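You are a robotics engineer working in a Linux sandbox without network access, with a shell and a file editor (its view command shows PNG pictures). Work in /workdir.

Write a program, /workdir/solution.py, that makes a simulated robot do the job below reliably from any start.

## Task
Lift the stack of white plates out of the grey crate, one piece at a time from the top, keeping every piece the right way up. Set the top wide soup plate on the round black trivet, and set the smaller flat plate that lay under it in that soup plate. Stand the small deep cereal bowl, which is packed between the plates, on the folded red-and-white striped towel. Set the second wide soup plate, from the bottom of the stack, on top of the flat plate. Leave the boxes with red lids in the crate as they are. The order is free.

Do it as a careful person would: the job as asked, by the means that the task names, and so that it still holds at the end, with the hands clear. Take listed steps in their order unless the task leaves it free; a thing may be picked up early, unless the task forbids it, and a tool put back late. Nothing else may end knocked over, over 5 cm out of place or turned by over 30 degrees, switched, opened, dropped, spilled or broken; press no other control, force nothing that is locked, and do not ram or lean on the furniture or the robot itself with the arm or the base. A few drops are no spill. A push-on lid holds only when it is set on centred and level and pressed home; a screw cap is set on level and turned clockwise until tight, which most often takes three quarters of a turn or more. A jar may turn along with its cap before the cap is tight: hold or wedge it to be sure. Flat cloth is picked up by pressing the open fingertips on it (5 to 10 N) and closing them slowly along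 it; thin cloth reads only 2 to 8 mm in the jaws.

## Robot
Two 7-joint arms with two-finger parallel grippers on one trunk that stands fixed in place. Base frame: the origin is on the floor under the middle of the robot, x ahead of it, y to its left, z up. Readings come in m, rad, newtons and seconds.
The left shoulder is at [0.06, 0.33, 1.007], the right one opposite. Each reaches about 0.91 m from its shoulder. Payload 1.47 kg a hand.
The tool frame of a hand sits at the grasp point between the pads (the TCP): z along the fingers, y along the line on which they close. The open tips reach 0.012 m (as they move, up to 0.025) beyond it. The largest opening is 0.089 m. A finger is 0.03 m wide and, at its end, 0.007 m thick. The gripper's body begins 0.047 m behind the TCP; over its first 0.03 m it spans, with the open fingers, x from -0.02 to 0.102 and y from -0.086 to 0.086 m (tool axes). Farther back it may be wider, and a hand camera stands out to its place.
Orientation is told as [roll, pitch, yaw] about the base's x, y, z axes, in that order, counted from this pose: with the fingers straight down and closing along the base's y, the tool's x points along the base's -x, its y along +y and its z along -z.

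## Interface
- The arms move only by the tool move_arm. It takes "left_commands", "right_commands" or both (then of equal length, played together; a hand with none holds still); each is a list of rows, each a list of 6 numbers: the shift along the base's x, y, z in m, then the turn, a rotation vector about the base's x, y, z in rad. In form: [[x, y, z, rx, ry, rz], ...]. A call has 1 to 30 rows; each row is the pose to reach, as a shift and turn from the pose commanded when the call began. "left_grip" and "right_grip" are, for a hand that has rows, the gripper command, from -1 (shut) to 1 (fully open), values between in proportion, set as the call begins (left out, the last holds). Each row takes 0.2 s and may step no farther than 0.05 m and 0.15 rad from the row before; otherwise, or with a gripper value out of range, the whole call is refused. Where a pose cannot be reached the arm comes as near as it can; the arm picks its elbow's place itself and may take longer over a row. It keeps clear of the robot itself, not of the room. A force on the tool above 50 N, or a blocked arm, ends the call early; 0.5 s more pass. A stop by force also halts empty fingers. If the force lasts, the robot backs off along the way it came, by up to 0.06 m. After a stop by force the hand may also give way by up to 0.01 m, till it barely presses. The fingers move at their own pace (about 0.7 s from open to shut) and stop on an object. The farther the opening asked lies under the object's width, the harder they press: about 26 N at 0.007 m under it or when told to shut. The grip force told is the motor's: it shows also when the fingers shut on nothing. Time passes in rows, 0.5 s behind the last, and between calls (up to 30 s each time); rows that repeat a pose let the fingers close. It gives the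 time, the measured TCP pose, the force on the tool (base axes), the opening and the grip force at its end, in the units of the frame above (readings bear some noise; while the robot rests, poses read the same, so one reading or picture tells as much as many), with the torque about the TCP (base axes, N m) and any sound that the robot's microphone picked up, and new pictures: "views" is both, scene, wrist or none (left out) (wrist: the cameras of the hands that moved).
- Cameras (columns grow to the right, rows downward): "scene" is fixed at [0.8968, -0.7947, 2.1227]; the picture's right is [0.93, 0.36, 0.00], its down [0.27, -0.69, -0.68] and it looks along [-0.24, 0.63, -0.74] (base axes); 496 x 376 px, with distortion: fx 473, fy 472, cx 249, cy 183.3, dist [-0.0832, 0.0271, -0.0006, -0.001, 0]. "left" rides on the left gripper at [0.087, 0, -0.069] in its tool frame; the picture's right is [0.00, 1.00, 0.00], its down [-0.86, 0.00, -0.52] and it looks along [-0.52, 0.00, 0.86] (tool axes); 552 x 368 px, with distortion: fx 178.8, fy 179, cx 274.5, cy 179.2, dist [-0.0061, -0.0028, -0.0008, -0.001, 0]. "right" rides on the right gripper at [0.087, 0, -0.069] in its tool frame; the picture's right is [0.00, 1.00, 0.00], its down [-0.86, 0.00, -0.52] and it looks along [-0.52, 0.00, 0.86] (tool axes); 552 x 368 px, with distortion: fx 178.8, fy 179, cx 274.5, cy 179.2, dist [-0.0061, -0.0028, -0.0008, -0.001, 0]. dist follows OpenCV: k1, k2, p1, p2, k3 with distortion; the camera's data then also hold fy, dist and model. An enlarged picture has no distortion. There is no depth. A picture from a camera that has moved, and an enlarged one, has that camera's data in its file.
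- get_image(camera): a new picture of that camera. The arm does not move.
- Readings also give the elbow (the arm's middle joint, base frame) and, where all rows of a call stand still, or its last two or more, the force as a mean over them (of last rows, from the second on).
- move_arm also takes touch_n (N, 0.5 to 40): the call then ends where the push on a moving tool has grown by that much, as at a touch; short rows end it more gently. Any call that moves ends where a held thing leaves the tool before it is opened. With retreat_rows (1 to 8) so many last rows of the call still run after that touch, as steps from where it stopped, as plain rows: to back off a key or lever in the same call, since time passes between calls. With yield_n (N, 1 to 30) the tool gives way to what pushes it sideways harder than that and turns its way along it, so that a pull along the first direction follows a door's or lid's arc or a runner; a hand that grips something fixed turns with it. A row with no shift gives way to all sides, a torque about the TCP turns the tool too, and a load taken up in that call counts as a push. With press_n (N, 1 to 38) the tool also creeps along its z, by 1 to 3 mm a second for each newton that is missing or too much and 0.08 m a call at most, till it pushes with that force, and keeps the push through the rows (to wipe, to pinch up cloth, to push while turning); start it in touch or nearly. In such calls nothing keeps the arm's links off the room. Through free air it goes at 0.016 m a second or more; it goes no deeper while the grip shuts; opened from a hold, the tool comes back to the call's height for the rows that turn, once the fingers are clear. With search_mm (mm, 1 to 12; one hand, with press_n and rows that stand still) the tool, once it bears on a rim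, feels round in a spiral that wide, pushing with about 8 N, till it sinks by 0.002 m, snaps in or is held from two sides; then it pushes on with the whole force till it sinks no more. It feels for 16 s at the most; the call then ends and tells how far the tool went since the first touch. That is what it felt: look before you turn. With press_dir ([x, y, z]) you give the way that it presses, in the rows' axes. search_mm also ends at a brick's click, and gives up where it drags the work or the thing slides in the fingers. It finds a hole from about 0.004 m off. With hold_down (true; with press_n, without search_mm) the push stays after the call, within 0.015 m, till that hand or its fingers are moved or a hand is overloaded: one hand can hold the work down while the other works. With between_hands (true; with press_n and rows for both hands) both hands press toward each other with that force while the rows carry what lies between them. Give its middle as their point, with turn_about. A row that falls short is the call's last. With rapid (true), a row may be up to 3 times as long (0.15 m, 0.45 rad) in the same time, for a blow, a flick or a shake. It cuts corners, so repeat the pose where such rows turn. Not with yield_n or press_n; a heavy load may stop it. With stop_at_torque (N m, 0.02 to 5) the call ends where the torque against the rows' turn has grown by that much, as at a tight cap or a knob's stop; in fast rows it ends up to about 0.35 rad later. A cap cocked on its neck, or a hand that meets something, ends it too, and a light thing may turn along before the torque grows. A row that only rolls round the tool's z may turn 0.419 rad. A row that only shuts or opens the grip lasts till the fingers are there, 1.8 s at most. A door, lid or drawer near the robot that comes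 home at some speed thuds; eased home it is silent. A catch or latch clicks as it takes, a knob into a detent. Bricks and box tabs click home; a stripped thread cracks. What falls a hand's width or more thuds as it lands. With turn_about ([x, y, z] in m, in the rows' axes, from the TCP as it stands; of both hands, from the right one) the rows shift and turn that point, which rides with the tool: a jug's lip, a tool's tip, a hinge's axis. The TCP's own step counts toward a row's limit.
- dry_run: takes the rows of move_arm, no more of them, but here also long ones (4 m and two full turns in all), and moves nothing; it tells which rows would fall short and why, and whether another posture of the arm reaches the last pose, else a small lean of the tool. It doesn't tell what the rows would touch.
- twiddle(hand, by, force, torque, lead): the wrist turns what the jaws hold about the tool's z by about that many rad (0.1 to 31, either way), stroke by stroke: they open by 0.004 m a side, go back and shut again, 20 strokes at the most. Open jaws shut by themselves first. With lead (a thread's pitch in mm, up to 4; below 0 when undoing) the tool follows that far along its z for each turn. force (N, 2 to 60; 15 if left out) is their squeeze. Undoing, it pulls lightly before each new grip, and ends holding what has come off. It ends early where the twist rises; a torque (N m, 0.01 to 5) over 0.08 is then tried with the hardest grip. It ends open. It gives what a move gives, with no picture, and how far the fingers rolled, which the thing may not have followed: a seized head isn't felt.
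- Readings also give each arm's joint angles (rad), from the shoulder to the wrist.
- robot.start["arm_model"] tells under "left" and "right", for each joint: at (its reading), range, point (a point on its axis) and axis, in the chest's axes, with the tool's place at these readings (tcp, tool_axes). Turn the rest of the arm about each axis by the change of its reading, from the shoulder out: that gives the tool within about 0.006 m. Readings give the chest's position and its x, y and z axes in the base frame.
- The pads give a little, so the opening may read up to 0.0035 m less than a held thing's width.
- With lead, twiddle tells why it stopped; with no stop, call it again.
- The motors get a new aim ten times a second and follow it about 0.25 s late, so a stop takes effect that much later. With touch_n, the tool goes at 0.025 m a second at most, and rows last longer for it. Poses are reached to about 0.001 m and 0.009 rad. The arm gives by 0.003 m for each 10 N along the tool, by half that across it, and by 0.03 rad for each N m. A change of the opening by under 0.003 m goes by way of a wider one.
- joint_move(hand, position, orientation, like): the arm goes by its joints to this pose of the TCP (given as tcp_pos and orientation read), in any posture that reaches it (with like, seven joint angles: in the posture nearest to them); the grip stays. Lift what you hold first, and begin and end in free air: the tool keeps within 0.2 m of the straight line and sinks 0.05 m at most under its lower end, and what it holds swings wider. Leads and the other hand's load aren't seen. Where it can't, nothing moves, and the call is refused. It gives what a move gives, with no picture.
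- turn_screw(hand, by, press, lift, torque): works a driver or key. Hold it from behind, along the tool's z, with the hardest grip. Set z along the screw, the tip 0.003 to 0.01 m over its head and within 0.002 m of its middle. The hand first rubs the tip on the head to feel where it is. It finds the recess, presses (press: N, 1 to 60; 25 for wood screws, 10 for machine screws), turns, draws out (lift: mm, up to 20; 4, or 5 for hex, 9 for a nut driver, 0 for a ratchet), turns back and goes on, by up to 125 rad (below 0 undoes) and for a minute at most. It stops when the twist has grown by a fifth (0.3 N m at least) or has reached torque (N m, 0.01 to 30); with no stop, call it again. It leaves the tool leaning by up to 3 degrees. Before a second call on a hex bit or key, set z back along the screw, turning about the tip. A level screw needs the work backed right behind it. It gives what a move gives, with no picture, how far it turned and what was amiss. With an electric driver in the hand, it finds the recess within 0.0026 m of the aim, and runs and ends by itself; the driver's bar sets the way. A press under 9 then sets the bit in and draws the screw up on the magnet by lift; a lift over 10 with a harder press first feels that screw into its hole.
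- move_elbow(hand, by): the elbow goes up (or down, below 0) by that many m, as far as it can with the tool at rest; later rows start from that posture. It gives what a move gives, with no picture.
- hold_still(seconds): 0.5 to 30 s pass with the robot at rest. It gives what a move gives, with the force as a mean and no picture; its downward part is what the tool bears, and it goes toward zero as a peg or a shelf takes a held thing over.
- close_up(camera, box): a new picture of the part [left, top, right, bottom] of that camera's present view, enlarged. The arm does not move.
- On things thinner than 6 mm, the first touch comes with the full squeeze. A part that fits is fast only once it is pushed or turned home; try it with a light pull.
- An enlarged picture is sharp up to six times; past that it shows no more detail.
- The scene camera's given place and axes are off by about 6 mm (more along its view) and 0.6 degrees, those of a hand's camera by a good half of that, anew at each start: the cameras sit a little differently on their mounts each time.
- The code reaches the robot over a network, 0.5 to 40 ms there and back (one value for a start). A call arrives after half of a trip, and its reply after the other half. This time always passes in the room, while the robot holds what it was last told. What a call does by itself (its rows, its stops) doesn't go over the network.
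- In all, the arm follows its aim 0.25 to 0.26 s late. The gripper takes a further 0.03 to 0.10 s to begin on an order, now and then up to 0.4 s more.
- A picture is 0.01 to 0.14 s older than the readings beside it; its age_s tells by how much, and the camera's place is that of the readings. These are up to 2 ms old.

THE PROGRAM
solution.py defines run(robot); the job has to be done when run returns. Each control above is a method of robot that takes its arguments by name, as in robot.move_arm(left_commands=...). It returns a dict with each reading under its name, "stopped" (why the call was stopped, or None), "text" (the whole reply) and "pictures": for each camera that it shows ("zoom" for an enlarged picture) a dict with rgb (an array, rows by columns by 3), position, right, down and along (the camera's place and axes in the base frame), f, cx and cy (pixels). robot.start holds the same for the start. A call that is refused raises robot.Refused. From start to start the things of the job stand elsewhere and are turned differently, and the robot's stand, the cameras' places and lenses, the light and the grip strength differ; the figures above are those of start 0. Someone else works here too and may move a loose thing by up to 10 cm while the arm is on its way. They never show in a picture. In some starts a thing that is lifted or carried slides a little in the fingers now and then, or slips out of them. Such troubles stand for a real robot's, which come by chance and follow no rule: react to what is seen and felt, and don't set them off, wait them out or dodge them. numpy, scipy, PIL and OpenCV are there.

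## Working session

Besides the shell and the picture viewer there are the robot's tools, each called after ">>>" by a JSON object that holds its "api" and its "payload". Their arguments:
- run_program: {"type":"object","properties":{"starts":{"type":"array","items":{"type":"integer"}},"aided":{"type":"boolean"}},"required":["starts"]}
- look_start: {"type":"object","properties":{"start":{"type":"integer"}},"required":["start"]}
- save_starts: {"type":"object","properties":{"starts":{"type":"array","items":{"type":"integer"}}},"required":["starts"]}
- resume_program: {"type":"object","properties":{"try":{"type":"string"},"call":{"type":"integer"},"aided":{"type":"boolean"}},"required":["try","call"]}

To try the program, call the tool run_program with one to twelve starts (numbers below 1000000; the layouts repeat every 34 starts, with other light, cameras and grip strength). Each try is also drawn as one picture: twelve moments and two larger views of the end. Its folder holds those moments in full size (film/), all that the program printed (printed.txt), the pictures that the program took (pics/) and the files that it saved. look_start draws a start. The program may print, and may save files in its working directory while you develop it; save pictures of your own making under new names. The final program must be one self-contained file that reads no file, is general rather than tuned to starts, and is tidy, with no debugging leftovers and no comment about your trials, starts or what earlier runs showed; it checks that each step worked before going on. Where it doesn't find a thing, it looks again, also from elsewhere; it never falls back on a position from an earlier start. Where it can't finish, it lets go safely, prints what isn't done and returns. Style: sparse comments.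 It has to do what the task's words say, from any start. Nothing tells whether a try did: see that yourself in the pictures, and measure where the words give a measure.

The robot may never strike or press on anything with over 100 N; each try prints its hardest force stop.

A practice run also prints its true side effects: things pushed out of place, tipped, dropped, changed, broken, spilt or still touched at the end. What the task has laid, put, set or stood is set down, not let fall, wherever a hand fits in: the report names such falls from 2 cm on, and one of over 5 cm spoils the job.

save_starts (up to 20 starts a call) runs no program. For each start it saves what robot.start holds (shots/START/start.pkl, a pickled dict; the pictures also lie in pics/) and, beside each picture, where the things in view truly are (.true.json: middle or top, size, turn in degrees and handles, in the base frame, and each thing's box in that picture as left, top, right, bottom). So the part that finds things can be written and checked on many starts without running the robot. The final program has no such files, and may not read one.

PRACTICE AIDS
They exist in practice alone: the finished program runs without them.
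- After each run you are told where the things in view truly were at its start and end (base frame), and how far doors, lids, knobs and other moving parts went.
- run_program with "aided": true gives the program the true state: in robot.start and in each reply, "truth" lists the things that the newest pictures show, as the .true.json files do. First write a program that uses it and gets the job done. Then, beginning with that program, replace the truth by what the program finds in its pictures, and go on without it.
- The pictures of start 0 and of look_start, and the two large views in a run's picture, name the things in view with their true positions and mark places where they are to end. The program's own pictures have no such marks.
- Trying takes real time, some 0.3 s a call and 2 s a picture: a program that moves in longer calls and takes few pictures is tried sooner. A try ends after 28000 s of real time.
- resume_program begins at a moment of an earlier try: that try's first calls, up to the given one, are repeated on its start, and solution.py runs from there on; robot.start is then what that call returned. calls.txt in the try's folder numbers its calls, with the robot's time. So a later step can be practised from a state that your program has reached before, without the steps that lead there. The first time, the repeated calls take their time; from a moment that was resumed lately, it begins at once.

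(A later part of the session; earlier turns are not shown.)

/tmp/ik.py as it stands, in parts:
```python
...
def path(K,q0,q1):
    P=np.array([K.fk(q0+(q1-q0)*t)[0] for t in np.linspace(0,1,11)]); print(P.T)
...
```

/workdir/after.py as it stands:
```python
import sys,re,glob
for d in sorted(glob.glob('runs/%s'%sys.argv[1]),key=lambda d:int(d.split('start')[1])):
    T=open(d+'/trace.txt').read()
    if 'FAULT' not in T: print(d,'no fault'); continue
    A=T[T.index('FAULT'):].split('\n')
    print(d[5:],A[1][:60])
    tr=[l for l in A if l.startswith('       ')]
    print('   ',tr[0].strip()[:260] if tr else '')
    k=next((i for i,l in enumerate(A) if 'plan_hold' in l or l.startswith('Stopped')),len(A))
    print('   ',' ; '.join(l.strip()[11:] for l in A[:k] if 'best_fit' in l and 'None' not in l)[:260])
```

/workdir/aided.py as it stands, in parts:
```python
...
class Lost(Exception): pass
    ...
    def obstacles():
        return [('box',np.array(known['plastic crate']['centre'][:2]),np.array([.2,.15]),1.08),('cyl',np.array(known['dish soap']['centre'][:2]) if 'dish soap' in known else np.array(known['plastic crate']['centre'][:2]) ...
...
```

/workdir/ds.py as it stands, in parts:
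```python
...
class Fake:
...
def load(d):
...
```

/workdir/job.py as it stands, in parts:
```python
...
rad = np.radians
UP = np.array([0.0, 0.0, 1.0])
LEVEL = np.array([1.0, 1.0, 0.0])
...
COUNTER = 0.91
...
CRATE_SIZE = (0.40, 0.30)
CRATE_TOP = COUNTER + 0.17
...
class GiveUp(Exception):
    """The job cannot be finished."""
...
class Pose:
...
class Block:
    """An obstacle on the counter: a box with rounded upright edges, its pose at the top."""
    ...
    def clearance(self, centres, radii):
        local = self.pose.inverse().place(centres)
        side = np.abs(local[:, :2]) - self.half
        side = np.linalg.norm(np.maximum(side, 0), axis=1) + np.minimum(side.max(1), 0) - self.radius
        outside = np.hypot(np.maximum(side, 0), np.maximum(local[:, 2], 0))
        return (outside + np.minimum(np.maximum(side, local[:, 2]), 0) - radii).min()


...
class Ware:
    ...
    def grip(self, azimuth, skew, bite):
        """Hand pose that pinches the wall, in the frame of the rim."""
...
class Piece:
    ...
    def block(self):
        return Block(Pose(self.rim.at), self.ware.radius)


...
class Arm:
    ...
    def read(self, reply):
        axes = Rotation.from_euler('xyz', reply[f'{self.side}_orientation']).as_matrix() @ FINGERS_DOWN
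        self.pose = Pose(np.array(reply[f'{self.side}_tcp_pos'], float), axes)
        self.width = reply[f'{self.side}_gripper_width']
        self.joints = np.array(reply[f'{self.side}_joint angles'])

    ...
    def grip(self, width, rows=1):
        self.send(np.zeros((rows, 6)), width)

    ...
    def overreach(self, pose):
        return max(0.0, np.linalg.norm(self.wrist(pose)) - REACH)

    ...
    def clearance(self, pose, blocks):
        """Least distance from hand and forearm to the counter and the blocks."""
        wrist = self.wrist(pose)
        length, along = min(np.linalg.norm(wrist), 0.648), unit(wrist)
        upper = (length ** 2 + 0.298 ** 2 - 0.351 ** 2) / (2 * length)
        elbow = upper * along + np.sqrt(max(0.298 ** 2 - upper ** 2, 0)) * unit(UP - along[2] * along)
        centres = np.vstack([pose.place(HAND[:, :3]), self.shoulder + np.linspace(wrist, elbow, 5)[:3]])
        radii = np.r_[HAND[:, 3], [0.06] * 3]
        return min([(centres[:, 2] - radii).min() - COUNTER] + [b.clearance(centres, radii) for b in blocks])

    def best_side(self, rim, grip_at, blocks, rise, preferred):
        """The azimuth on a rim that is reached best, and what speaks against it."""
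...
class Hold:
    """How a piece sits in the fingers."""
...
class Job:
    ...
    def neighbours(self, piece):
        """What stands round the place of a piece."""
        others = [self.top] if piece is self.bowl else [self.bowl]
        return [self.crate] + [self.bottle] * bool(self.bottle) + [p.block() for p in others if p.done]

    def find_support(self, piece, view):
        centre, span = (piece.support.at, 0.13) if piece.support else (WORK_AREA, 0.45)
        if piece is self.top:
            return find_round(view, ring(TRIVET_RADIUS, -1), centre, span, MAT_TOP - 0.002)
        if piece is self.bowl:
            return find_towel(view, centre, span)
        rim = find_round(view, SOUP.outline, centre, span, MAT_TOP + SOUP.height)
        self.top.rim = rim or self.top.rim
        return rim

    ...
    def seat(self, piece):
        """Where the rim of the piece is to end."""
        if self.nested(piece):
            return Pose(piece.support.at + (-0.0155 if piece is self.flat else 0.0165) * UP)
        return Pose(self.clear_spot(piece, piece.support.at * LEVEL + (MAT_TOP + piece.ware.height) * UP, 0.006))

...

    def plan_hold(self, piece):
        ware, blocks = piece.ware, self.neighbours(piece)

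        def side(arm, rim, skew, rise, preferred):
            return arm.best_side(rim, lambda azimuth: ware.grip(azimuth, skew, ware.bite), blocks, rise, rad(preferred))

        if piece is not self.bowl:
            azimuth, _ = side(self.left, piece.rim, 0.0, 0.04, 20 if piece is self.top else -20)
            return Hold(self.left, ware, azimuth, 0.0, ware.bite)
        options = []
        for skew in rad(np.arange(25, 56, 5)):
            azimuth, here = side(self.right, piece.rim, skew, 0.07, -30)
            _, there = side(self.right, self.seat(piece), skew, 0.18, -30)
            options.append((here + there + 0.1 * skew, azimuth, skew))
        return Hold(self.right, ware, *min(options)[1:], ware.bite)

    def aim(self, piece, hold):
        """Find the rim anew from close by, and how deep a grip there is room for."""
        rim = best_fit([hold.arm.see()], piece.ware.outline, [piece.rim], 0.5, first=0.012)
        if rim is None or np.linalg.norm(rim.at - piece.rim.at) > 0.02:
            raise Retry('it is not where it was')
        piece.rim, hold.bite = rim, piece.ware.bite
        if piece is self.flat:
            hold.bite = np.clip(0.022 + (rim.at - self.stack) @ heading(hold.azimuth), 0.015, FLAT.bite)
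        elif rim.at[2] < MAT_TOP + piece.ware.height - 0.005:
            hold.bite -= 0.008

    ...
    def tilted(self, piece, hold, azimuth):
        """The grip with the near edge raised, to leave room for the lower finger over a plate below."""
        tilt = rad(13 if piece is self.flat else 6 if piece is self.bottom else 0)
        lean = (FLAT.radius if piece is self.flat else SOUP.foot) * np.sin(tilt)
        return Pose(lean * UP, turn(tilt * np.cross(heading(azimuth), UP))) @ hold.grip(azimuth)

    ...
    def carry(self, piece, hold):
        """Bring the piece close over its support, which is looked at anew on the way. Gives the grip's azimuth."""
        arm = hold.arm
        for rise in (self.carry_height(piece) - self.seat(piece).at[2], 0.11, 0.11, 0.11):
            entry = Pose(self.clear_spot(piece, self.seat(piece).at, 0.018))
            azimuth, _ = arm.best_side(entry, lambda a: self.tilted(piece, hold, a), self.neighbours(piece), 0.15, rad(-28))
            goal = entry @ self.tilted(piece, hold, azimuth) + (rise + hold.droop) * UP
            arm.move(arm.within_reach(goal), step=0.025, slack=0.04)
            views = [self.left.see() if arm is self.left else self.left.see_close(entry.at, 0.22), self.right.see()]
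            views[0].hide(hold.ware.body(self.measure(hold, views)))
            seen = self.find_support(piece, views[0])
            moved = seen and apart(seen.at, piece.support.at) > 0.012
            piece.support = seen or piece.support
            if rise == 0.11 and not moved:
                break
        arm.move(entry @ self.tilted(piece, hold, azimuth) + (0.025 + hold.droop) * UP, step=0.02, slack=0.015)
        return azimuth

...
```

```bash
cd /workdir && python3 - <<'E'
s=open('job.py').read()
def rep(a,b,n=1):
    global s
    assert s.count(a)==n,(a,s.count(a))
    s=s.replace(a,b)
rep('"""Least distance from hand and forearm to the counter and the blocks."""','"""Least distance from hand and forearm to the blocks."""')
rep("return min([(centres[:, 2] - radii).min() - COUNTER] + [b.clearance(centres, radii) for b in blocks])","return min(block.clearance(centres, radii) for block in blocks)")
rep('''    def find_support(self''','''    def obstacles(self, piece):
        ground = Block(Pose(min(COUNTER, piece.rim.at[2] - piece.ware.height) * UP), 2.0)
        return self.neighbours(piece) + [ground]

    def find_support(self''')
a=s.index('    def plan_hold('); b=s.index('    def aim(')
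s=s[:a]+'''    def plan_hold(self, piece):
        ware, blocks = piece.ware, self.obstacles(piece)
        arm = self.right if piece is self.bowl else self.left

        def side(rim, skew, rise, preferred):
            return arm.best_side(rim, lambda azimuth: ware.grip(azimuth, skew, ware.bite), blocks, rise, rad(preferred))

        def bowl_option(skew):
            azimuth, here = side(piece.rim, skew, 0.07, -30)
            return here + side(self.seat(piece), skew, 0.18, -30)[1] + 0.1 * skew, azimuth, skew

        if piece is self.bowl:
            _, azimuth, skew = min(map(bowl_option, rad(np.arange(25, 56, 5))))
        else:
            azimuth, skew = side(piece.rim, 0.0, 0.04, 20 if piece is self.top else -20)[0], 0.0
        pose = piece.rim @ ware.grip(azimuth, skew, ware.bite)
        if arm.clearance(pose, blocks) < -0.01 or arm.overreach(pose) > 0.03:
            raise GiveUp(f'there is no way to grip {piece.name} where it lies')
        return Hold(arm, ware, azimuth, skew, ware.bite)

'''+s[b:]
rep("lambda a: self.tilted(piece, hold, a), self.neighbours(piece), 0.15","lambda a: self.tilted(piece, hold, a), self.obstacles(piece), 0.15")
open('job.py','w').write(s)
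E
python3 - <<'E'
import sys; sys.path.insert(0,'/workdir')
from ds import *
import json,os
W=[]
for st in range(34):
    if not os.path.exists(f'shots/{st}/start.pkl'): continue
    T=[]
    for f in glob.glob(f'shots/{st}/**/*.true.json',recursive=True):
        j=json.load(open(f)); T+= j if isinstance(j,list) else j.get('things',[])
    g={t['name']:t for t in T}
    if not all(k in g for k in('side plate','trivet','folded tea towel')): continue
    c=np.array(g['side plate']['centre'])*LEVEL; J=Job(Fake()); J.stack=c+1.209*UP
    J.crate=Block(Pose(c+CRATE_TOP*UP),0.0,np.divide(CRATE_SIZE,2)); row=[]
    for p,z,dx in((J.top,1.209,(.009,.005,0)),(J.flat,1.178,0),(J.bowl,1.162,0),(J.bottom,1.135,0)):
        p.rim=Pose(c+z*UP+dx); p.support=Pose(np.array(g['folded tea towel' if p is J.bowl else 'trivet']['centre']))
        h=J.plan_hold(p); P=p.rim@h.grip(h.azimuth); row+=[h.arm.clearance(P,J.obstacles(p)),h.arm.overreach(P)]
    W.append(row)
W=np.array(W); print(len(W),W.min(0).round(3),W.max(0).round(3))
J.top.done=True; J.top.rim=Pose(np.array([.9,.2,.974]))
for p,at in((J.flat,(.68,.21,.929)),(J.bottom,(.8,.48,.896)),(J.bottom,(.63,.3,.956))):
    p.rim=Pose(np.array(at))
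    try: h=J.plan_hold(p); print(np.degrees(h.azimuth)%360,h.arm.clearance(p.rim@h.grip(h.azimuth),J.obstacles(p)))
    except GiveUp as e: print(e)
E
echo '{"7":[0,0.30],"10":[0,0.47],"14":[3,0.24],"23":[3,0.32],"26":[0,0.56],"31":[2,0.50],"12":[3,0.45]}' > fault.json
```

```text
34 [0.093 0.    0.047 0.    0.063 0.    0.019 0.   ] [0.093 0.    0.047 0.    0.076 0.    0.027 0.   ]
there is no way to grip the flat plate where it lies
171.46618924485398 0.009593771404472061
156.99723671150596 0.009593771404472061
```

>>> {"api": "run_program", "payload": {"starts": [7,10,14,23,26,31,12,47,9], "aided": true}}

```text
start 7: the program ran to its end; ended at 374 s after 247 calls; force stops 0; side effects: none; picture: runs/028_start7/film.png
truly, at the start (base frame, m): striped soup bowl middle [0.809, -0.125, 1.188], turned 0.0 degrees; trivet middle [0.893, 0.206, 0.919], turned -156.0 degrees; side plate middle [0.8, -0.13, 1.168], turned 0.0 degrees; cereal bowl middle [0.8, -0.13, 1.129], turned 0.0 degrees; folded tea towel middle [0.646, 0.146, 0.918], turned 115.0 degrees; striped soup bowl middle [0.8, -0.13, 1.113], turned 0.0 degrees
truly, at the end (base frame, m): striped soup bowl middle [0.89, 0.202, 0.952], turned 67.0 degrees; trivet middle [0.892, 0.206, 0.919], turned -156.0 degrees; side plate middle [0.888, 0.204, 0.949], turned 16.0 degrees; cereal bowl middle [0.637, 0.15, 0.961], turned 30.0 degrees; folded tea towel middle [0.642, 0.147, 0.918], turned 114.0 degrees; striped soup bowl middle [0.889, 0.201, 0.969], turned 17.0 degrees
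truly, parts that move: top sink unit drawer slides from 0 (shut) to 475 (open) mm: 0 at the start, 0 to 0 on the way, 0 at the end; second sink unit drawer slides from 0 (shut) to 475 (open) mm: 0 at the start, 0 to 0 on the way, 0 at the end

start 10: the program ran to its end; ended at 150 s after 58 calls; force stops 0; side effects: spare bowl was dropped, not set down; picture: runs/028_start10/film.png
truly, at the start (base frame, m): striped soup bowl middle [0.709, -0.175, 1.188], turned 0.0 degrees; trivet middle [0.825, 0.174, 0.919], turned -5.0 degrees; side plate middle [0.7, -0.18, 1.168], turned 0.0 degrees; cereal bowl middle [0.7, -0.18, 1.129], turned 0.0 degrees; folded tea towel middle [0.55, 0.12, 0.918], turned -49.0 degrees; striped soup bowl middle [0.7, -0.18, 1.113], turned 0.0 degrees
truly, at the end (base frame, m): striped soup bowl middle [0.746, 0.403, 0.874], turned -27.0 degrees; trivet middle [0.829, 0.17, 0.919], turned -5.0 degrees; side plate middle [0.7, -0.18, 1.168], turned 0.0 degrees; cereal bowl middle [0.7, -0.18, 1.129], turned 0.0 degrees; folded tea towel middle [0.55, 0.12, 0.918], turned -49.0 degrees; striped soup bowl middle [0.7, -0.18, 1.113], turned 0.0 degrees; oblong box lid middle [0.7, -0.18, 1.081], turned 0.0 degrees; food box middle [0.7, -0.18, 1.052], turned 0.0 degrees

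start 14: the program ran to its end; ended at 360 s after 235 calls; force stops 0; side effects: soup bowl was dropped, not set down; striped soup bowl was let fall 13 cm into its place; picture: runs/028_start14/film.png
truly, at the start (base frame, m): striped soup bowl middle [0.809, -0.075, 1.188], turned 0.0 degrees; trivet middle [0.898, 0.23, 0.919], turned 164.0 degrees; side plate middle [0.8, -0.08, 1.168], turned 0.0 degrees; cereal bowl middle [0.8, -0.08, 1.129], turned 0.0 degrees; folded tea towel middle [0.65, 0.268, 0.918], turned -62.0 degrees; striped soup bowl middle [0.8, -0.08, 1.113], turned 0.0 degrees
truly, at the end (base frame, m): striped soup bowl middle [0.902, 0.229, 0.952], turned -27.0 degrees; trivet middle [0.898, 0.23, 0.919], turned 163.0 degrees; side plate middle [0.901, 0.229, 0.949], turned 14.0 degrees; cereal bowl middle [0.65, 0.267, 0.961], turned 7.0 degrees; folded tea towel middle [0.65, 0.268, 0.918], turned -62.0 degrees; striped soup bowl middle [0.891, 0.227, 0.969], turned 7.0 degrees
truly, parts that move: top sink unit drawer slides from 0 (shut) to 475 (open) mm: 0 at the start, 0 to 0 on the way, 0 at the end; second sink unit drawer slides from 0 (shut) to 475 (open) mm: 0 at the start, 0 to 0 on the way, 0 at the end

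start 23: the program ran to its end; ended at 365 s after 234 calls; force stops 0; side effects: soup bowl was dropped, not set down; striped soup bowl was let fall 19 cm into its place; picture: runs/028_start23/film.png
truly, at the start (base frame, m): striped soup bowl middle [0.709, -0.075, 1.188], turned 0.0 degrees; trivet middle [0.833, 0.227, 0.919], turned 87.0 degrees; side plate middle [0.7, -0.08, 1.168], turned 0.0 degrees; cereal bowl middle [0.7, -0.08, 1.129], turned 0.0 degrees; folded tea towel middle [0.608, 0.283, 0.918], turned -31.0 degrees; striped soup bowl middle [0.7, -0.08, 1.113], turned 0.0 degrees
truly, at the end (base frame, m): striped soup bowl middle [0.837, 0.224, 0.952], turned -26.0 degrees; trivet middle [0.833, 0.227, 0.919], turned 87.0 degrees; side plate middle [0.831, 0.23, 0.949], turned 11.0 degrees; cereal bowl middle [0.61, 0.283, 0.961], turned -4.0 degrees; folded tea towel middle [0.608, 0.283, 0.918], turned -31.0 degrees; striped soup bowl middle [0.82, 0.231, 0.97], turned 20.0 degrees
truly, parts that move: top sink unit drawer slides from 0 (shut) to 475 (open) mm: 0 at the start, 0 to 0 on the way, 0 at the end; second sink unit drawer slides from 0 (shut) to 475 (open) mm: 0 at the start, 0 to 0 on the way, 0 at the end; tap spout turns from 0 (shut) to 60 (open) degrees: 0 at the start, 0 to 0 on the way, 0 at the end

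start 26: the program ran to its end; ended at 380 s after 162 calls; force stops 0; side effects: spare bowl was dropped, not set down; picture: runs/028_start26/film.png
truly, at the start (base frame, m): striped soup bowl middle [0.709, -0.125, 1.188], turned 0.0 degrees; trivet middle [0.815, 0.246, 0.919], turned -175.0 degrees; side plate middle [0.7, -0.13, 1.168], turned 0.0 degrees; cereal bowl middle [0.7, -0.13, 1.129], turned 0.0 degrees; folded tea towel middle [0.553, 0.181, 0.918], turned 96.0 degrees; striped soup bowl middle [0.7, -0.13, 1.113], turned 0.0 degrees
truly, at the end (base frame, m): striped soup bowl middle [0.679, 0.43, 0.882], turned -34.0 degrees; trivet middle [0.815, 0.247, 0.919], turned -174.0 degrees; side plate middle [0.7, -0.13, 1.167], turned 0.0 degrees; cereal bowl middle [0.7, -0.13, 1.129], turned 0.0 degrees; folded tea towel middle [0.533, 0.17, 0.918], turned 107.0 degrees; striped soup bowl middle [0.7, -0.13, 1.113], turned 0.0 degrees; oblong box lid middle [0.7, -0.13, 1.08], turned 0.0 degrees

start 31: the program ran to its end; ended at 372 s after 242 calls; force stops 0; side effects: small bowl was dropped, not set down; cereal bowl was let fall 7 cm into its place; picture: runs/028_start31/film.png
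truly, at the start (base frame, m): striped soup bowl middle [0.709, -0.175, 1.188], turned 0.0 degrees; trivet middle [0.814, 0.188, 0.919], turned -75.0 degrees; side plate middle [0.7, -0.18, 1.168], turned 0.0 degrees; cereal bowl middle [0.7, -0.18, 1.129], turned 0.0 degrees; folded tea towel middle [0.563, 0.1, 0.918], turned -79.0 degrees; striped soup bowl middle [0.7, -0.18, 1.113], turned 0.0 degrees
truly, at the end (base frame, m): striped soup bowl middle [0.811, 0.181, 0.952], turned -25.0 degrees; trivet middle [0.814, 0.188, 0.919], turned -75.0 degrees; side plate middle [0.811, 0.183, 0.949], turned 18.0 degrees; cereal bowl middle [0.561, 0.103, 0.961], turned 14.0 degrees; folded tea towel middle [0.563, 0.1, 0.918], turned -79.0 degrees; striped soup bowl middle [0.809, 0.181, 0.969], turned 40.0 degrees; oblong box lid middle [0.7, -0.18, 1.08], turned 0.0 degrees; food box middle [0.7, -0.18, 1.051], turned 0.0 degrees
truly, parts that move: second sink unit drawer slides from 0 (shut) to 475 (open) mm: 0 at the start, 0 to 0 on the way, 0 at the end; top sink unit drawer slides from 0 (shut) to 475 (open) mm: 0 at the start, 0 to 0 on the way, 0 at the end

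start 12: the program ran to its end; ended at 292 s after 188 calls; force stops 0; side effects: none; picture: runs/028_start12/film.png
truly, at the start (base frame, m): striped soup bowl middle [0.809, -0.075, 1.188], turned 0.0 degrees; trivet middle [0.931, 0.287, 0.919], turned -103.0 degrees; side plate middle [0.8, -0.08, 1.168], turned 0.0 degrees; cereal bowl middle [0.8, -0.08, 1.129], turned 0.0 degrees; folded tea towel middle [0.68, 0.261, 0.918], turned -2.0 degrees; striped soup bowl middle [0.8, -0.08, 1.113], turned 0.0 degrees
truly, at the end (base frame, m): striped soup bowl middle [0.932, 0.287, 0.952], turned -22.0 degrees; trivet middle [0.931, 0.287, 0.919], turned -103.0 degrees; side plate middle [0.93, 0.288, 0.949], turned 18.0 degrees; cereal bowl middle [0.674, 0.262, 0.961], turned -5.0 degrees; folded tea towel middle [0.68, 0.261, 0.918], turned -2.0 degrees; striped soup bowl middle [0.902, 0.307, 0.975], turned 35.0 degrees
truly, parts that move: top sink unit drawer slides from 0 (shut) to 475 (open) mm: 0 at the start, 0 to 0 on the way, 0 at the end; second sink unit drawer slides from 0 (shut) to 475 (open) mm: 0 at the start, 0 to 0 on the way, 0 at the end

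start 47: the program ran to its end; ended at 271 s after 181 calls; force stops 0; side effects: none; picture: runs/028_start47/film.png
truly, at the start (base frame, m): striped soup bowl middle [0.709, -0.075, 1.188], turned 0.0 degrees; trivet middle [0.823, 0.282, 0.919], turned -88.0 degrees; side plate middle [0.7, -0.08, 1.168], turned 0.0 degrees; cereal bowl middle [0.7, -0.08, 1.129], turned 0.0 degrees; folded tea towel middle [0.582, 0.299, 0.918], turned -176.0 degrees; striped soup bowl middle [0.7, -0.08, 1.113], turned 0.0 degrees
truly, at the end (base frame, m): striped soup bowl middle [0.826, 0.28, 0.952], turned -20.0 degrees; trivet middle [0.823, 0.282, 0.919], turned -88.0 degrees; side plate middle [0.825, 0.28, 0.949], turned 19.0 degrees; cereal bowl middle [0.577, 0.308, 0.961], turned 19.0 degrees; folded tea towel middle [0.582, 0.299, 0.918], turned -176.0 degrees; striped soup bowl middle [0.827, 0.282, 0.969], turned 43.0 degrees
truly, parts that move: top sink unit drawer slides from 0 (shut) to 475 (open) mm: 0 at the start, 0 to 0 on the way, 0 at the end; second sink unit drawer slides from 0 (shut) to 475 (open) mm: 0 at the start, 0 to 0 on the way, 0 at the end; tap spout turns from 0 (shut) to 60 (open) degrees: 0 at the start, 0 to 0 on the way, 0 at the end

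start 9: the program ran to its end; ended at 196 s after 129 calls; force stops 0; side effects: washing up liquid was pushed out of place; picture: runs/028_start9/film.png
truly, at the start (base frame, m): striped soup bowl middle [0.759, -0.125, 1.188], turned 0.0 degrees; trivet middle [0.915, 0.233, 0.919], turned -170.0 degrees; side plate middle [0.75, -0.13, 1.168], turned 0.0 degrees; cereal bowl middle [0.75, -0.13, 1.129], turned 0.0 degrees; folded tea towel middle [0.616, 0.177, 0.918], turned 62.0 degrees; striped soup bowl middle [0.75, -0.13, 1.113], turned 0.0 degrees
truly, at the end (base frame, m): striped soup bowl middle [0.905, 0.228, 0.952], turned -70.0 degrees; side plate middle [0.775, 0.113, 0.92], turned 8.0 degrees; cereal bowl middle [0.725, -0.044, 1.121], turned -43.0 degrees; folded tea towel middle [0.616, 0.177, 0.918], turned 62.0 degrees; striped soup bowl middle [0.746, -0.089, 1.114], turned 2.0 degrees
truly, parts that move: top sink unit drawer slides from 0 (shut) to 475 (open) mm: 0 at the start, 0 to 0 on the way, 0 at the end; second sink unit drawer slides from 0 (shut) to 475 (open) mm: 0 at the start, 0 to 0 on the way, 0 at the end
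```

```bash
cd /workdir && python3 after.py '028_*'; python3 summ.py 028 | sed 's/Trying the//g' | cut -c1-520
```

```text
028_start7 55 103 l carry [0.7483, 0.1101, 1.2917] F [-0.2, -0.3, -0.3]
    cereal b [0.799, -0.133, 1.129] t0 | folded t [0.645, 0.146, 0.918] t0 | side pla [0.78, -0.153, 1.169] t7 | striped  [0.8, -0.133, 1.113] t0 | striped  [0.81, 0.14, 0.95] t10 | trivet [0.892, 0.206, 0.919] t0
    [0.8062, 0.1365, 0.973] t10 [0.931] r0.127
runs/028_start9 no fault
028_start10 34 72 l carry [0.737, 0.2465, 1.2723] F [0.0, 0.8, 0.6] T0.0
    striped  [0.746, 0.403, 0.874] t0 | trivet [0.829, 0.17, 0.919] t0
    [0.8293, 0.1695, 0.9251] t0 [0.949] r0.090
028_start12 165 256 l carry [0.8309, 0.3412, 1.1703] F [0.5, 0.0, -0.2] 
    striped  [0.902, 0.308, 0.975] t7
    [0.9362, 0.3031, 0.9671] t4 [0.615] r0.127
028_start14 162 251 l carry [0.7783, 0.2109, 1.2359] F [0.7, -0.4, 1.1] 
    side pla [0.901, 0.229, 0.949] t0 | striped  [0.889, 0.228, 0.969] t0 | striped  [0.901, 0.23, 0.952] t0
    [0.8872, 0.2287, 0.9975] t1 [0.846] r0.127
028_start23 161 248 l carry [0.7504, 0.2907, 1.237] F [-0.6, -0.3, 0.2] 
    side pla [0.83, 0.23, 0.949] t3 | striped  [0.818, 0.231, 0.97] t3 | striped  [0.836, 0.224, 0.952] t0
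    [0.818, 0.2316, 0.996] t2 [0.803] r0.127
028_start26 33 72 l carry [0.724, 0.3114, 1.2047] F [0.7, -0.2, -0.1] T0
    folded t [0.533, 0.17, 0.918] t0 | striped  [0.679, 0.43, 0.882] t9 | trivet [0.815, 0.247, 0.919] t0
    [0.8184, 0.2476, 0.9262] t0 [0.931] r0.090 ; [0.6745, 0.4375, 0.9319] t11 [0.691] r0.127
028_start31 154 234 r carry [0.4895, 0.0903, 1.1253] F [0.4, 0.1, 0.4] T
    cereal b [0.538, 0.1, 0.961] t0
    [0.5385, 0.1002, 0.9952] t2 [0.947] r0.073
runs/028_start47 no fault
028_start7 top  4/t0 flat  3/t1 last  1/t1 bowl  6/t0 | 41-15v46 41-41 41-41-41-41 40-40-40-40 32-32-32-32 41-41-41-41 |  top soup plate again: it slid in the fingers.  top soup plate again: it slipped out of the fingers. 
028_start9 top 12/t0 flat 174/t0 last 355/t21 bowl 246/t14 | 36-36 36-25 41-41-41-41 |  top soup plate again: it slipped out of the fingers.  top soup plate again: it slid in the fingers. Stopped: there is no way to grip the flat plate where it lies. Not in place: the flat plate, the cereal bowl, the second soup plate pop, pop snap, snap pop, pop snap, snap 
028_start10 top 247/t0 flat 585/t0 last 585/t0 bowl 335/t0 | 41-37-37 |  top soup plate again: it slipped out of the fingers. Stopped: the top soup plate was not found. Not in place: the top soup plate, the flat plate, the cereal bowl, the second soup plate 
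028_start12 top  1/t0 flat  2/t1 last 36/t7 bowl  6/t0 | 41-41-41-41 45-45-45-45 32-32-32-32 45-45-45  |  second soup plate again: it slipped out of the fingers.  second soup plate again: it is not where it was. Stopped: there is no way to grip the second soup plate where it lies. Not in place: the second soup plate 
028_start14 top  4/t0 flat  1/t0 last 11/t0 bowl  1/t0 | 41-41-41-41 37-37-42-42 32-32-32-39 41-41     |  second soup plate again: it slipped out of the fingers.  second soup plate again: the fingers met something on the way in.  second soup plate again: the fingers met something on the way in.  second soup plate again: the fingers met something on the way in.  second soup plate again: the fingers met something on the way in. 
028_start23 top  5/t0 flat  8/t3 last 18/t3 bowl  2/t0 | 41-41-41-41 38-38-38-38 32-32-32-38 37-37     |  second soup plate again: it slipped out of the fingers.  second soup plate again: the fingers met something on the way in.  second soup plate again: the fingers met something on the way in.  second soup plate again: the fingers met something on the way in.  second soup plate again: the fingers met something on the way in. pop, pop snap, snap 
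028_start26 top 228/t9 flat 560/t0 last 560/t0 bowl 343/t0 | 41-41-41         |  top soup plate again: it slipped out of the fingers.  top soup plate again: it is not where it was.  top soup plate again: it is not where it was.  top soup plate again: it is not where it was.  top soup plate again: it is not where it was.  top soup plate again: it is not where it was.  top soup plate again: it is not where it was.  top soup plate again: it is not where it was.  top soup plate again: it is not where it was. Stopped: t
028_start31 top  8/t0 flat  2/t1 last  2/t1 bowl  4/t0 | 31 41-37-37-37 36-36-36-36 37-43v11-33-38 32-32-27-39 41-41-41-41 |  top soup plate again: it slid in the fingers.  cereal bowl again: it slipped out of the fingers. pop snap pop snap 
028_start47 top  4/t0 flat  1/t0 last  2/t0 bowl 10/t0 | 41-41-41-36 38-38-38-38 32-32-27-33 41-41-41-41 | 
```

```bash
cd /workdir && sed -n '/plan_hold/,$p' runs/028_start9/trace.txt | cut -c1-250 | sed -n '9,62p'
```

```text
21 47 l grasp<pick [0.6522, -0.0989, 1.2064] F [-0.5, -0.6, -0.5] T0.04 w 0.0217 q [ 0.6  0.4 -0.7  0.7] 
22 48 l grasp<pick [0.649, -0.0985, 1.2047] F [-0.6, -0.2, -1.0] T0.05 w 0.0108 q [ 0.6  0.3 -0.7  0.7] {'heard': 'pop, pop'}
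23 50 l grip<grasp [0.6495, -0.0986, 1.2044] F [0.1, -0.5, -0.5] T0.39 w 0.0038 q [ 0.6  0.3 -0.7  0.7] {'heard': 'snap, snap'}
   ~ grasp bite 0.0410
24 52 l lift [0.6486, -0.0987, 1.2399] F [0.5, -0.5, -5.1] T0.60 w 0.0038 q [ 0.7  0.4 -0.6  0.8] 
       striped  [0.76, -0.126, 1.225] t0
   ~ best_fit [0.763, -0.1249, 1.2458] t0 [0.795 0.399] r0.127
   ~ measure bite 0.0359 droop 0.000
27 54 l lift [0.649, -0.0988, 1.2526] F [-0.2, 0.8, -5.6] T0.58 w 0.0038 q [ 0.7  0.4 -0.6  0.8] 
       striped  [0.76, -0.127, 1.238] t1
   ~ best_fit [0.7636, -0.1257, 1.2587] t1 [0.772 0.389] r0.127
   ~ measure bite 0.0359 droop 0.000
30 57 l carry [0.7017, 0.0519, 1.2565] F [0.8, 2.5, 0.5] T0.23 w 0.0 q [ 0.3  0.2 -0.2  0.5] {'heard': 'pop, pop', 'stopped in row 8 (left hand)': 'the held thing left the tool; the commanded pose is now the measured o'}
Trying the top soup plate again: it slipped out of the fingers.
31 59 l rise<withdraw [0.7006, 0.0479, 1.2577] F [0.4, 0.1, -0.2] T0.02 w 0.0 q [ 0.3  0.2 -0.2  0.6] {'heard': 'snap, snap'}
32 60 l withdraw [0.7398, 0.2001, 1.3006] F [-0.5, -0.2, -0.3] T0.04 w 0.0 q [0.  0.2 0.2 0.6] 
33 62 l joint_move [0.4542, 0.2378, 1.3155] F [-0.9, 0.7, 0.1] T0.03 w 0.0 q [ 0.4 -0.9  0.   0.4] 
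       cereal b [0.725, -0.044, 1.121] t14 | side pla [0.789, 0.122, 0.924] t4 | striped  [0.746, -0.089, 1.114] t21 | striped  [1.019, 0.123, 0.958] t13 | trivet [0.915, 0.234, 0.919] t0
   ~ best_fit None r0.127
   ~ best_fit None r0.127
   ~ best_fit None r0.127
   ~ best_fit None r0.127
   ~ best_fit [1.0169, 0.1271, 0.979] t13 [0.853] r0.127
   ~ best_fit None r0.090
37 75 r joint_move [0.5254, -0.4291, 1.3743] F [0.1, -0.1, -0.4] T0.01 w 0.0886 q [ 0.5 -0.4  0.7  1.2] 
38 77 l joint_move [0.5404, 0.3507, 1.3412] F [0.9, -0.3, -0.7] T0.04 w 0.0887 q [ 0.6 -0.6  0.2  0.7] 
   ~ best_fit None r0.090
41 79 r joint_move [0.4333, -0.3766, 1.3464] F [0.1, 0.7, -0.6] T0.03 w 0.0886 q [ 0.2 -0.9  0.6  0.9] 
42 81 l joint_move [0.4777, 0.0999, 1.3721] F [-0.6, -1.0, -0.4] T0.03 w 0.0887 q [-0.1 -0.6 -0.3  0.7] 
       oblong b [0.749, -0.108, 1.087] t21
   ~ best_fit None r0.090
45 83 r joint_move [0.5258, -0.4286, 1.3737] F [0.8, 0.7, 0.9] T0.03 w 0.0886 q [ 0.6 -0.5  0.7  1.1] 
46 86 l joint_move [0.3325, 0.5696, 1.3226] F [1.4, -0.1, -0.1] T0.02 w 0.0887 q [-0.6 -0.5  0.9  1.6] 
   ~ best_fit None r0.090
   ~ plan_hold az 184 skew 0
49 90 l joint_move [0.7396, 0.1994, 1.3004] F [-0.3, 0.4, -0.1] T0.03 w 0.0887 q [0.1 0.2 0.3 0.6] 
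50 92 l grasp<pick [0.8279, 0.1199, 1.2302] F [0.2, -1.2, 0.7] T0.04 w 0.0887 q [ 0.5  0.6 -0.3  0.4] 
51 93 l grasp<pick [0.829, 0.1172, 1.0341] F [-0.1, 0.1, -1.1] T0.02 w 0.0218 q [ 0.8  0.7 -0.4 -0.1] 
       dish soa [1.085, 0.269, 1.022] t0 | plastic  [0.749, -0.131, 0.995] t0 | square b [0.749, -0.131, 1.013] t0
   ~ best_fit [1.016, 0.1276, 0.9773] t12 [0.836] r0.127
53 95 l grasp<pick [0.8579, 0.1193, 0.981] F [-0.4, -1.1, 0.9] T0.02 w 0.0218 q [ 0.7  0.9 -0.3 -0.1] 
   ~ best_fit [1.0156, 0.1274, 0.9779] t12 [0.784] r0.127
55 96 l grasp<pick [0.8694, 0.119, 0.9743] F [0.5, 0.5, -0.3] T0.01 w 0.0218 q [ 0.6  1.  -0.3 -0.1] 
56 99 l grasp<pick [0.905, 0.1182, 0.9595] F [-0.3, -0.9, 0.7] T0.14 w 0.0218 q [ 0.5  1.1 -0.3  0. ] {'stopped in row 11 (left hand)': 'the force on the tool changed by as much as was asked; the commanded p'}
57 100 l grasp<pick [0.9028, 0.1175, 0.9553] F [0.3, 0.0, 2.8] T0.13 w 0.0103 q [ 0.5  1.1 -0.3  0. ] 
58 101 l grip<grasp [0.9023, 0.1171, 0.9532] F [-1.3, -1.0, 0.5] T0.21 w 0.0039 q [ 0.5  1.1 -0.3  0. ] 
   ~ grasp bite 0.0358
59 103 l lift [0.9011, 0.1181, 0.9836] F [-2.9, -0.2, -5.9] T0.69 w 0.0039 q [ 0.5  1.  -0.3  0.1] 
       side pla [0.786, 0.121, 0.923] t4 | striped  [1.018, 0.125, 0.985] t11
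       striped  [1.018, 0.125, 0.986] t11
   ~ best_fit [1.0165, 0.1288, 1.0058] t11 [0.802 0.258] r0.127
   ~ measure bite 0.0358 droop 0.000
62 107 l lift [0.8478, 0.1324, 1.1653] F [0.4, -0.9, -4.8] T0.66 w 0.0039 q [ 0.5  0.7 -0.2  0.6] 
       striped  [0.97, 0.141, 1.149] t2
```

```bash
cd /workdir; ls; cat fault.json; cat solution.py; wc -l job.py; cat wrap.py
```

```text
__pycache__
after.py
aided.py
ba.pkl
ba.py
dev.py
ds.py
ev.py
ev2.py
ev3.py
ev4.py
ev5.py
exp.py
fault.json
fc.pkl
fcal.py
fcal2.py
job.py
kin.py
lib0.py
mont.py
pics
reach.py
runs
sheet.py
shots
slides.py
solution.py
start0
summ.py
view
vis.py
wrap.py
{"7":[0,0.30],"10":[0,0.47],"14":[3,0.24],"23":[3,0.32],"26":[0,0.56],"31":[2,0.50],"12":[3,0.45]}
import sys; sys.path.insert(0,'/workdir')
from wrap import run
978 job.py
"""development wrapper: runs job.py, logs calls and the truth (never passed on to the job)"""
import sys,pickle,inspect,time,traceback,numpy as np
sys.path.insert(0,'/workdir')
import job
np.set_printoptions(precision=3,suppress=True,linewidth=200)
NAMES=('striped soup bowl','side plate','cereal bowl','trivet','folded tea towel','dish soap','plastic crate','oblong box lid','square box lid')
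import json,os
FAULT=json.load(open('/workdir/fault.json')).get(os.getcwd().split('start')[-1]) if os.path.exists('/workdir/fault.json') else None
class Proxy:
    def __init__(s,robot): s.robot=robot; s.start=robot.start; s.Refused=robot.Refused; s.log=[]; s.prev=set(); s.n=0; s.state=robot.start
    def fault(s,who,kw):
        # practice only: let the held piece fall after so much path, to exercise the recovery
        h='left' if 'left_commands' in kw else 'right'
        if not FAULT or not who or who[0] not in('lift','carry'): return
        fr=[f for f in inspect.stack(0) if f.function=='transfer'][0].frame.f_locals
        if fr['self'].pieces.index(fr['piece'])!=FAULT[0]: return
        rows=np.array(kw[h+'_commands']); L=np.linalg.norm(rows[:,:3],axis=1)
        if L[-1]<FAULT[1]: FAULT[1]-=L[-1]; return
        k=int(np.argmax(L>=FAULT[1])); FAULT.clear(); print('FAULT')
        s.robot.move_arm(**{h+'_commands':rows[:k+1].tolist()})
        for wd in (0.02,0.03,0.042): s.robot.move_arm(**{h+'_commands':[[0]*6],h+'_grip':2*wd/0.0888-1})
        s.robot.move_arm(**{h+'_commands':[[0,0,.02,0,0,0],[0,0,.04,0,0,0]]})
        return s.robot.move_arm(**{h+'_commands':[[0]*6]*4,h+'_grip':-1})
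    def __getattr__(s,name):
        def call(**kw):
            who=[f.function for f in inspect.stack(0)[1:] if f.filename.endswith('job.py') and f.function not in('send','move','look','see','run','shift','<lambda>','transfer','lookouts','locate')]
            tag='<'.join(who[:2]); s.n+=1
            r=s.fault(who,kw) if name=='move_arm' else None
            r=r or getattr(s.robot,name)(**kw)
            if 'clock' in r:
                s.state=r; h=kw.get('hand') or ('left' if 'left_commands' in kw else 'right')
                ex={k[:34]:str(v)[:70] for k,v in r.items() if 'joints allow' not in k and not k.startswith(('left_','right_','chest')) and k not in('text','truth','pictures','clock','stopped')}
                if ex or not tag.startswith(('grip<withdraw','unroll','calibrate')):
                    print(s.n,'%.0f'%r['clock'],h[0],tag if name=='move_arm' else name,r[h+'_tcp_pos'],'F',r[h+'_wrist_force'],'T%.2f'%np.linalg.norm(r[h+'_torque']),'w',r[h+'_gripper_width'],'q',np.round(np.array(r[h+'_joint angles'])[[0,1,4,5]],1),ex or '')
            if r.get('pictures'):
                s.log.append(dict(r,state=s.state,tag=tag,n=s.n,cam=kw.get('camera')))
                cur=set('%s %s t%s'%(t['name'][:8],t['centre'],t.get('tilt')) for t in r.get('truth') or [] if t['name'] in NAMES)
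                if cur-s.prev: print('      ',' | '.join(sorted(cur-s.prev)))
                s.prev|=cur
            return {k:v for k,v in r.items() if k!='truth'}
        return call
def spy(owner,name,show):
    f=getattr(owner,name)
    def g(*a,**k):
        r=f(*a,**k); t=show(a,r)
        if t: print('   ~',name,t)
        return r
    setattr(owner,name,g)
P=lambda p:'None' if p is None else '%s t%.0f'%(np.round(p.at,4).tolist(),np.degrees(p.tilt))
def run(robot):
    sys.stdout=open('trace.txt','w',buffering=1)
    spy(job,'best_fit',lambda a,r:P(r)+(' %s'%np.array([v.share(a[1],r) for v in a[0]]) if r else '')+' r%.3f'%np.linalg.norm(a[1].points[0]))
    spy(job,'find_towel',lambda a,r:P(r)); spy(job,'find_bottle',lambda a,r:r and P(r.pose))
    spy(job.Job,'measure',lambda a,r:'bite %.4f droop %.3f'%(a[1].bite,a[1].droop))
    spy(job.Job,'plan_hold',lambda a,r:'az %.0f skew %.0f'%(np.degrees(r.azimuth)%360,np.degrees(r.skew)))
    spy(job.Job,'survey',lambda a,r:'stack %s'%a[0].stack); spy(job.Job,'grasp',lambda a,r:'bite %.4f'%a[2].bite)
    p=Proxy(robot)
    try: job.run(p)
    except Exception: traceback.print_exc(file=sys.stdout); raise
    finally: pickle.dump(p.log,open('log.pkl','wb'))
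```

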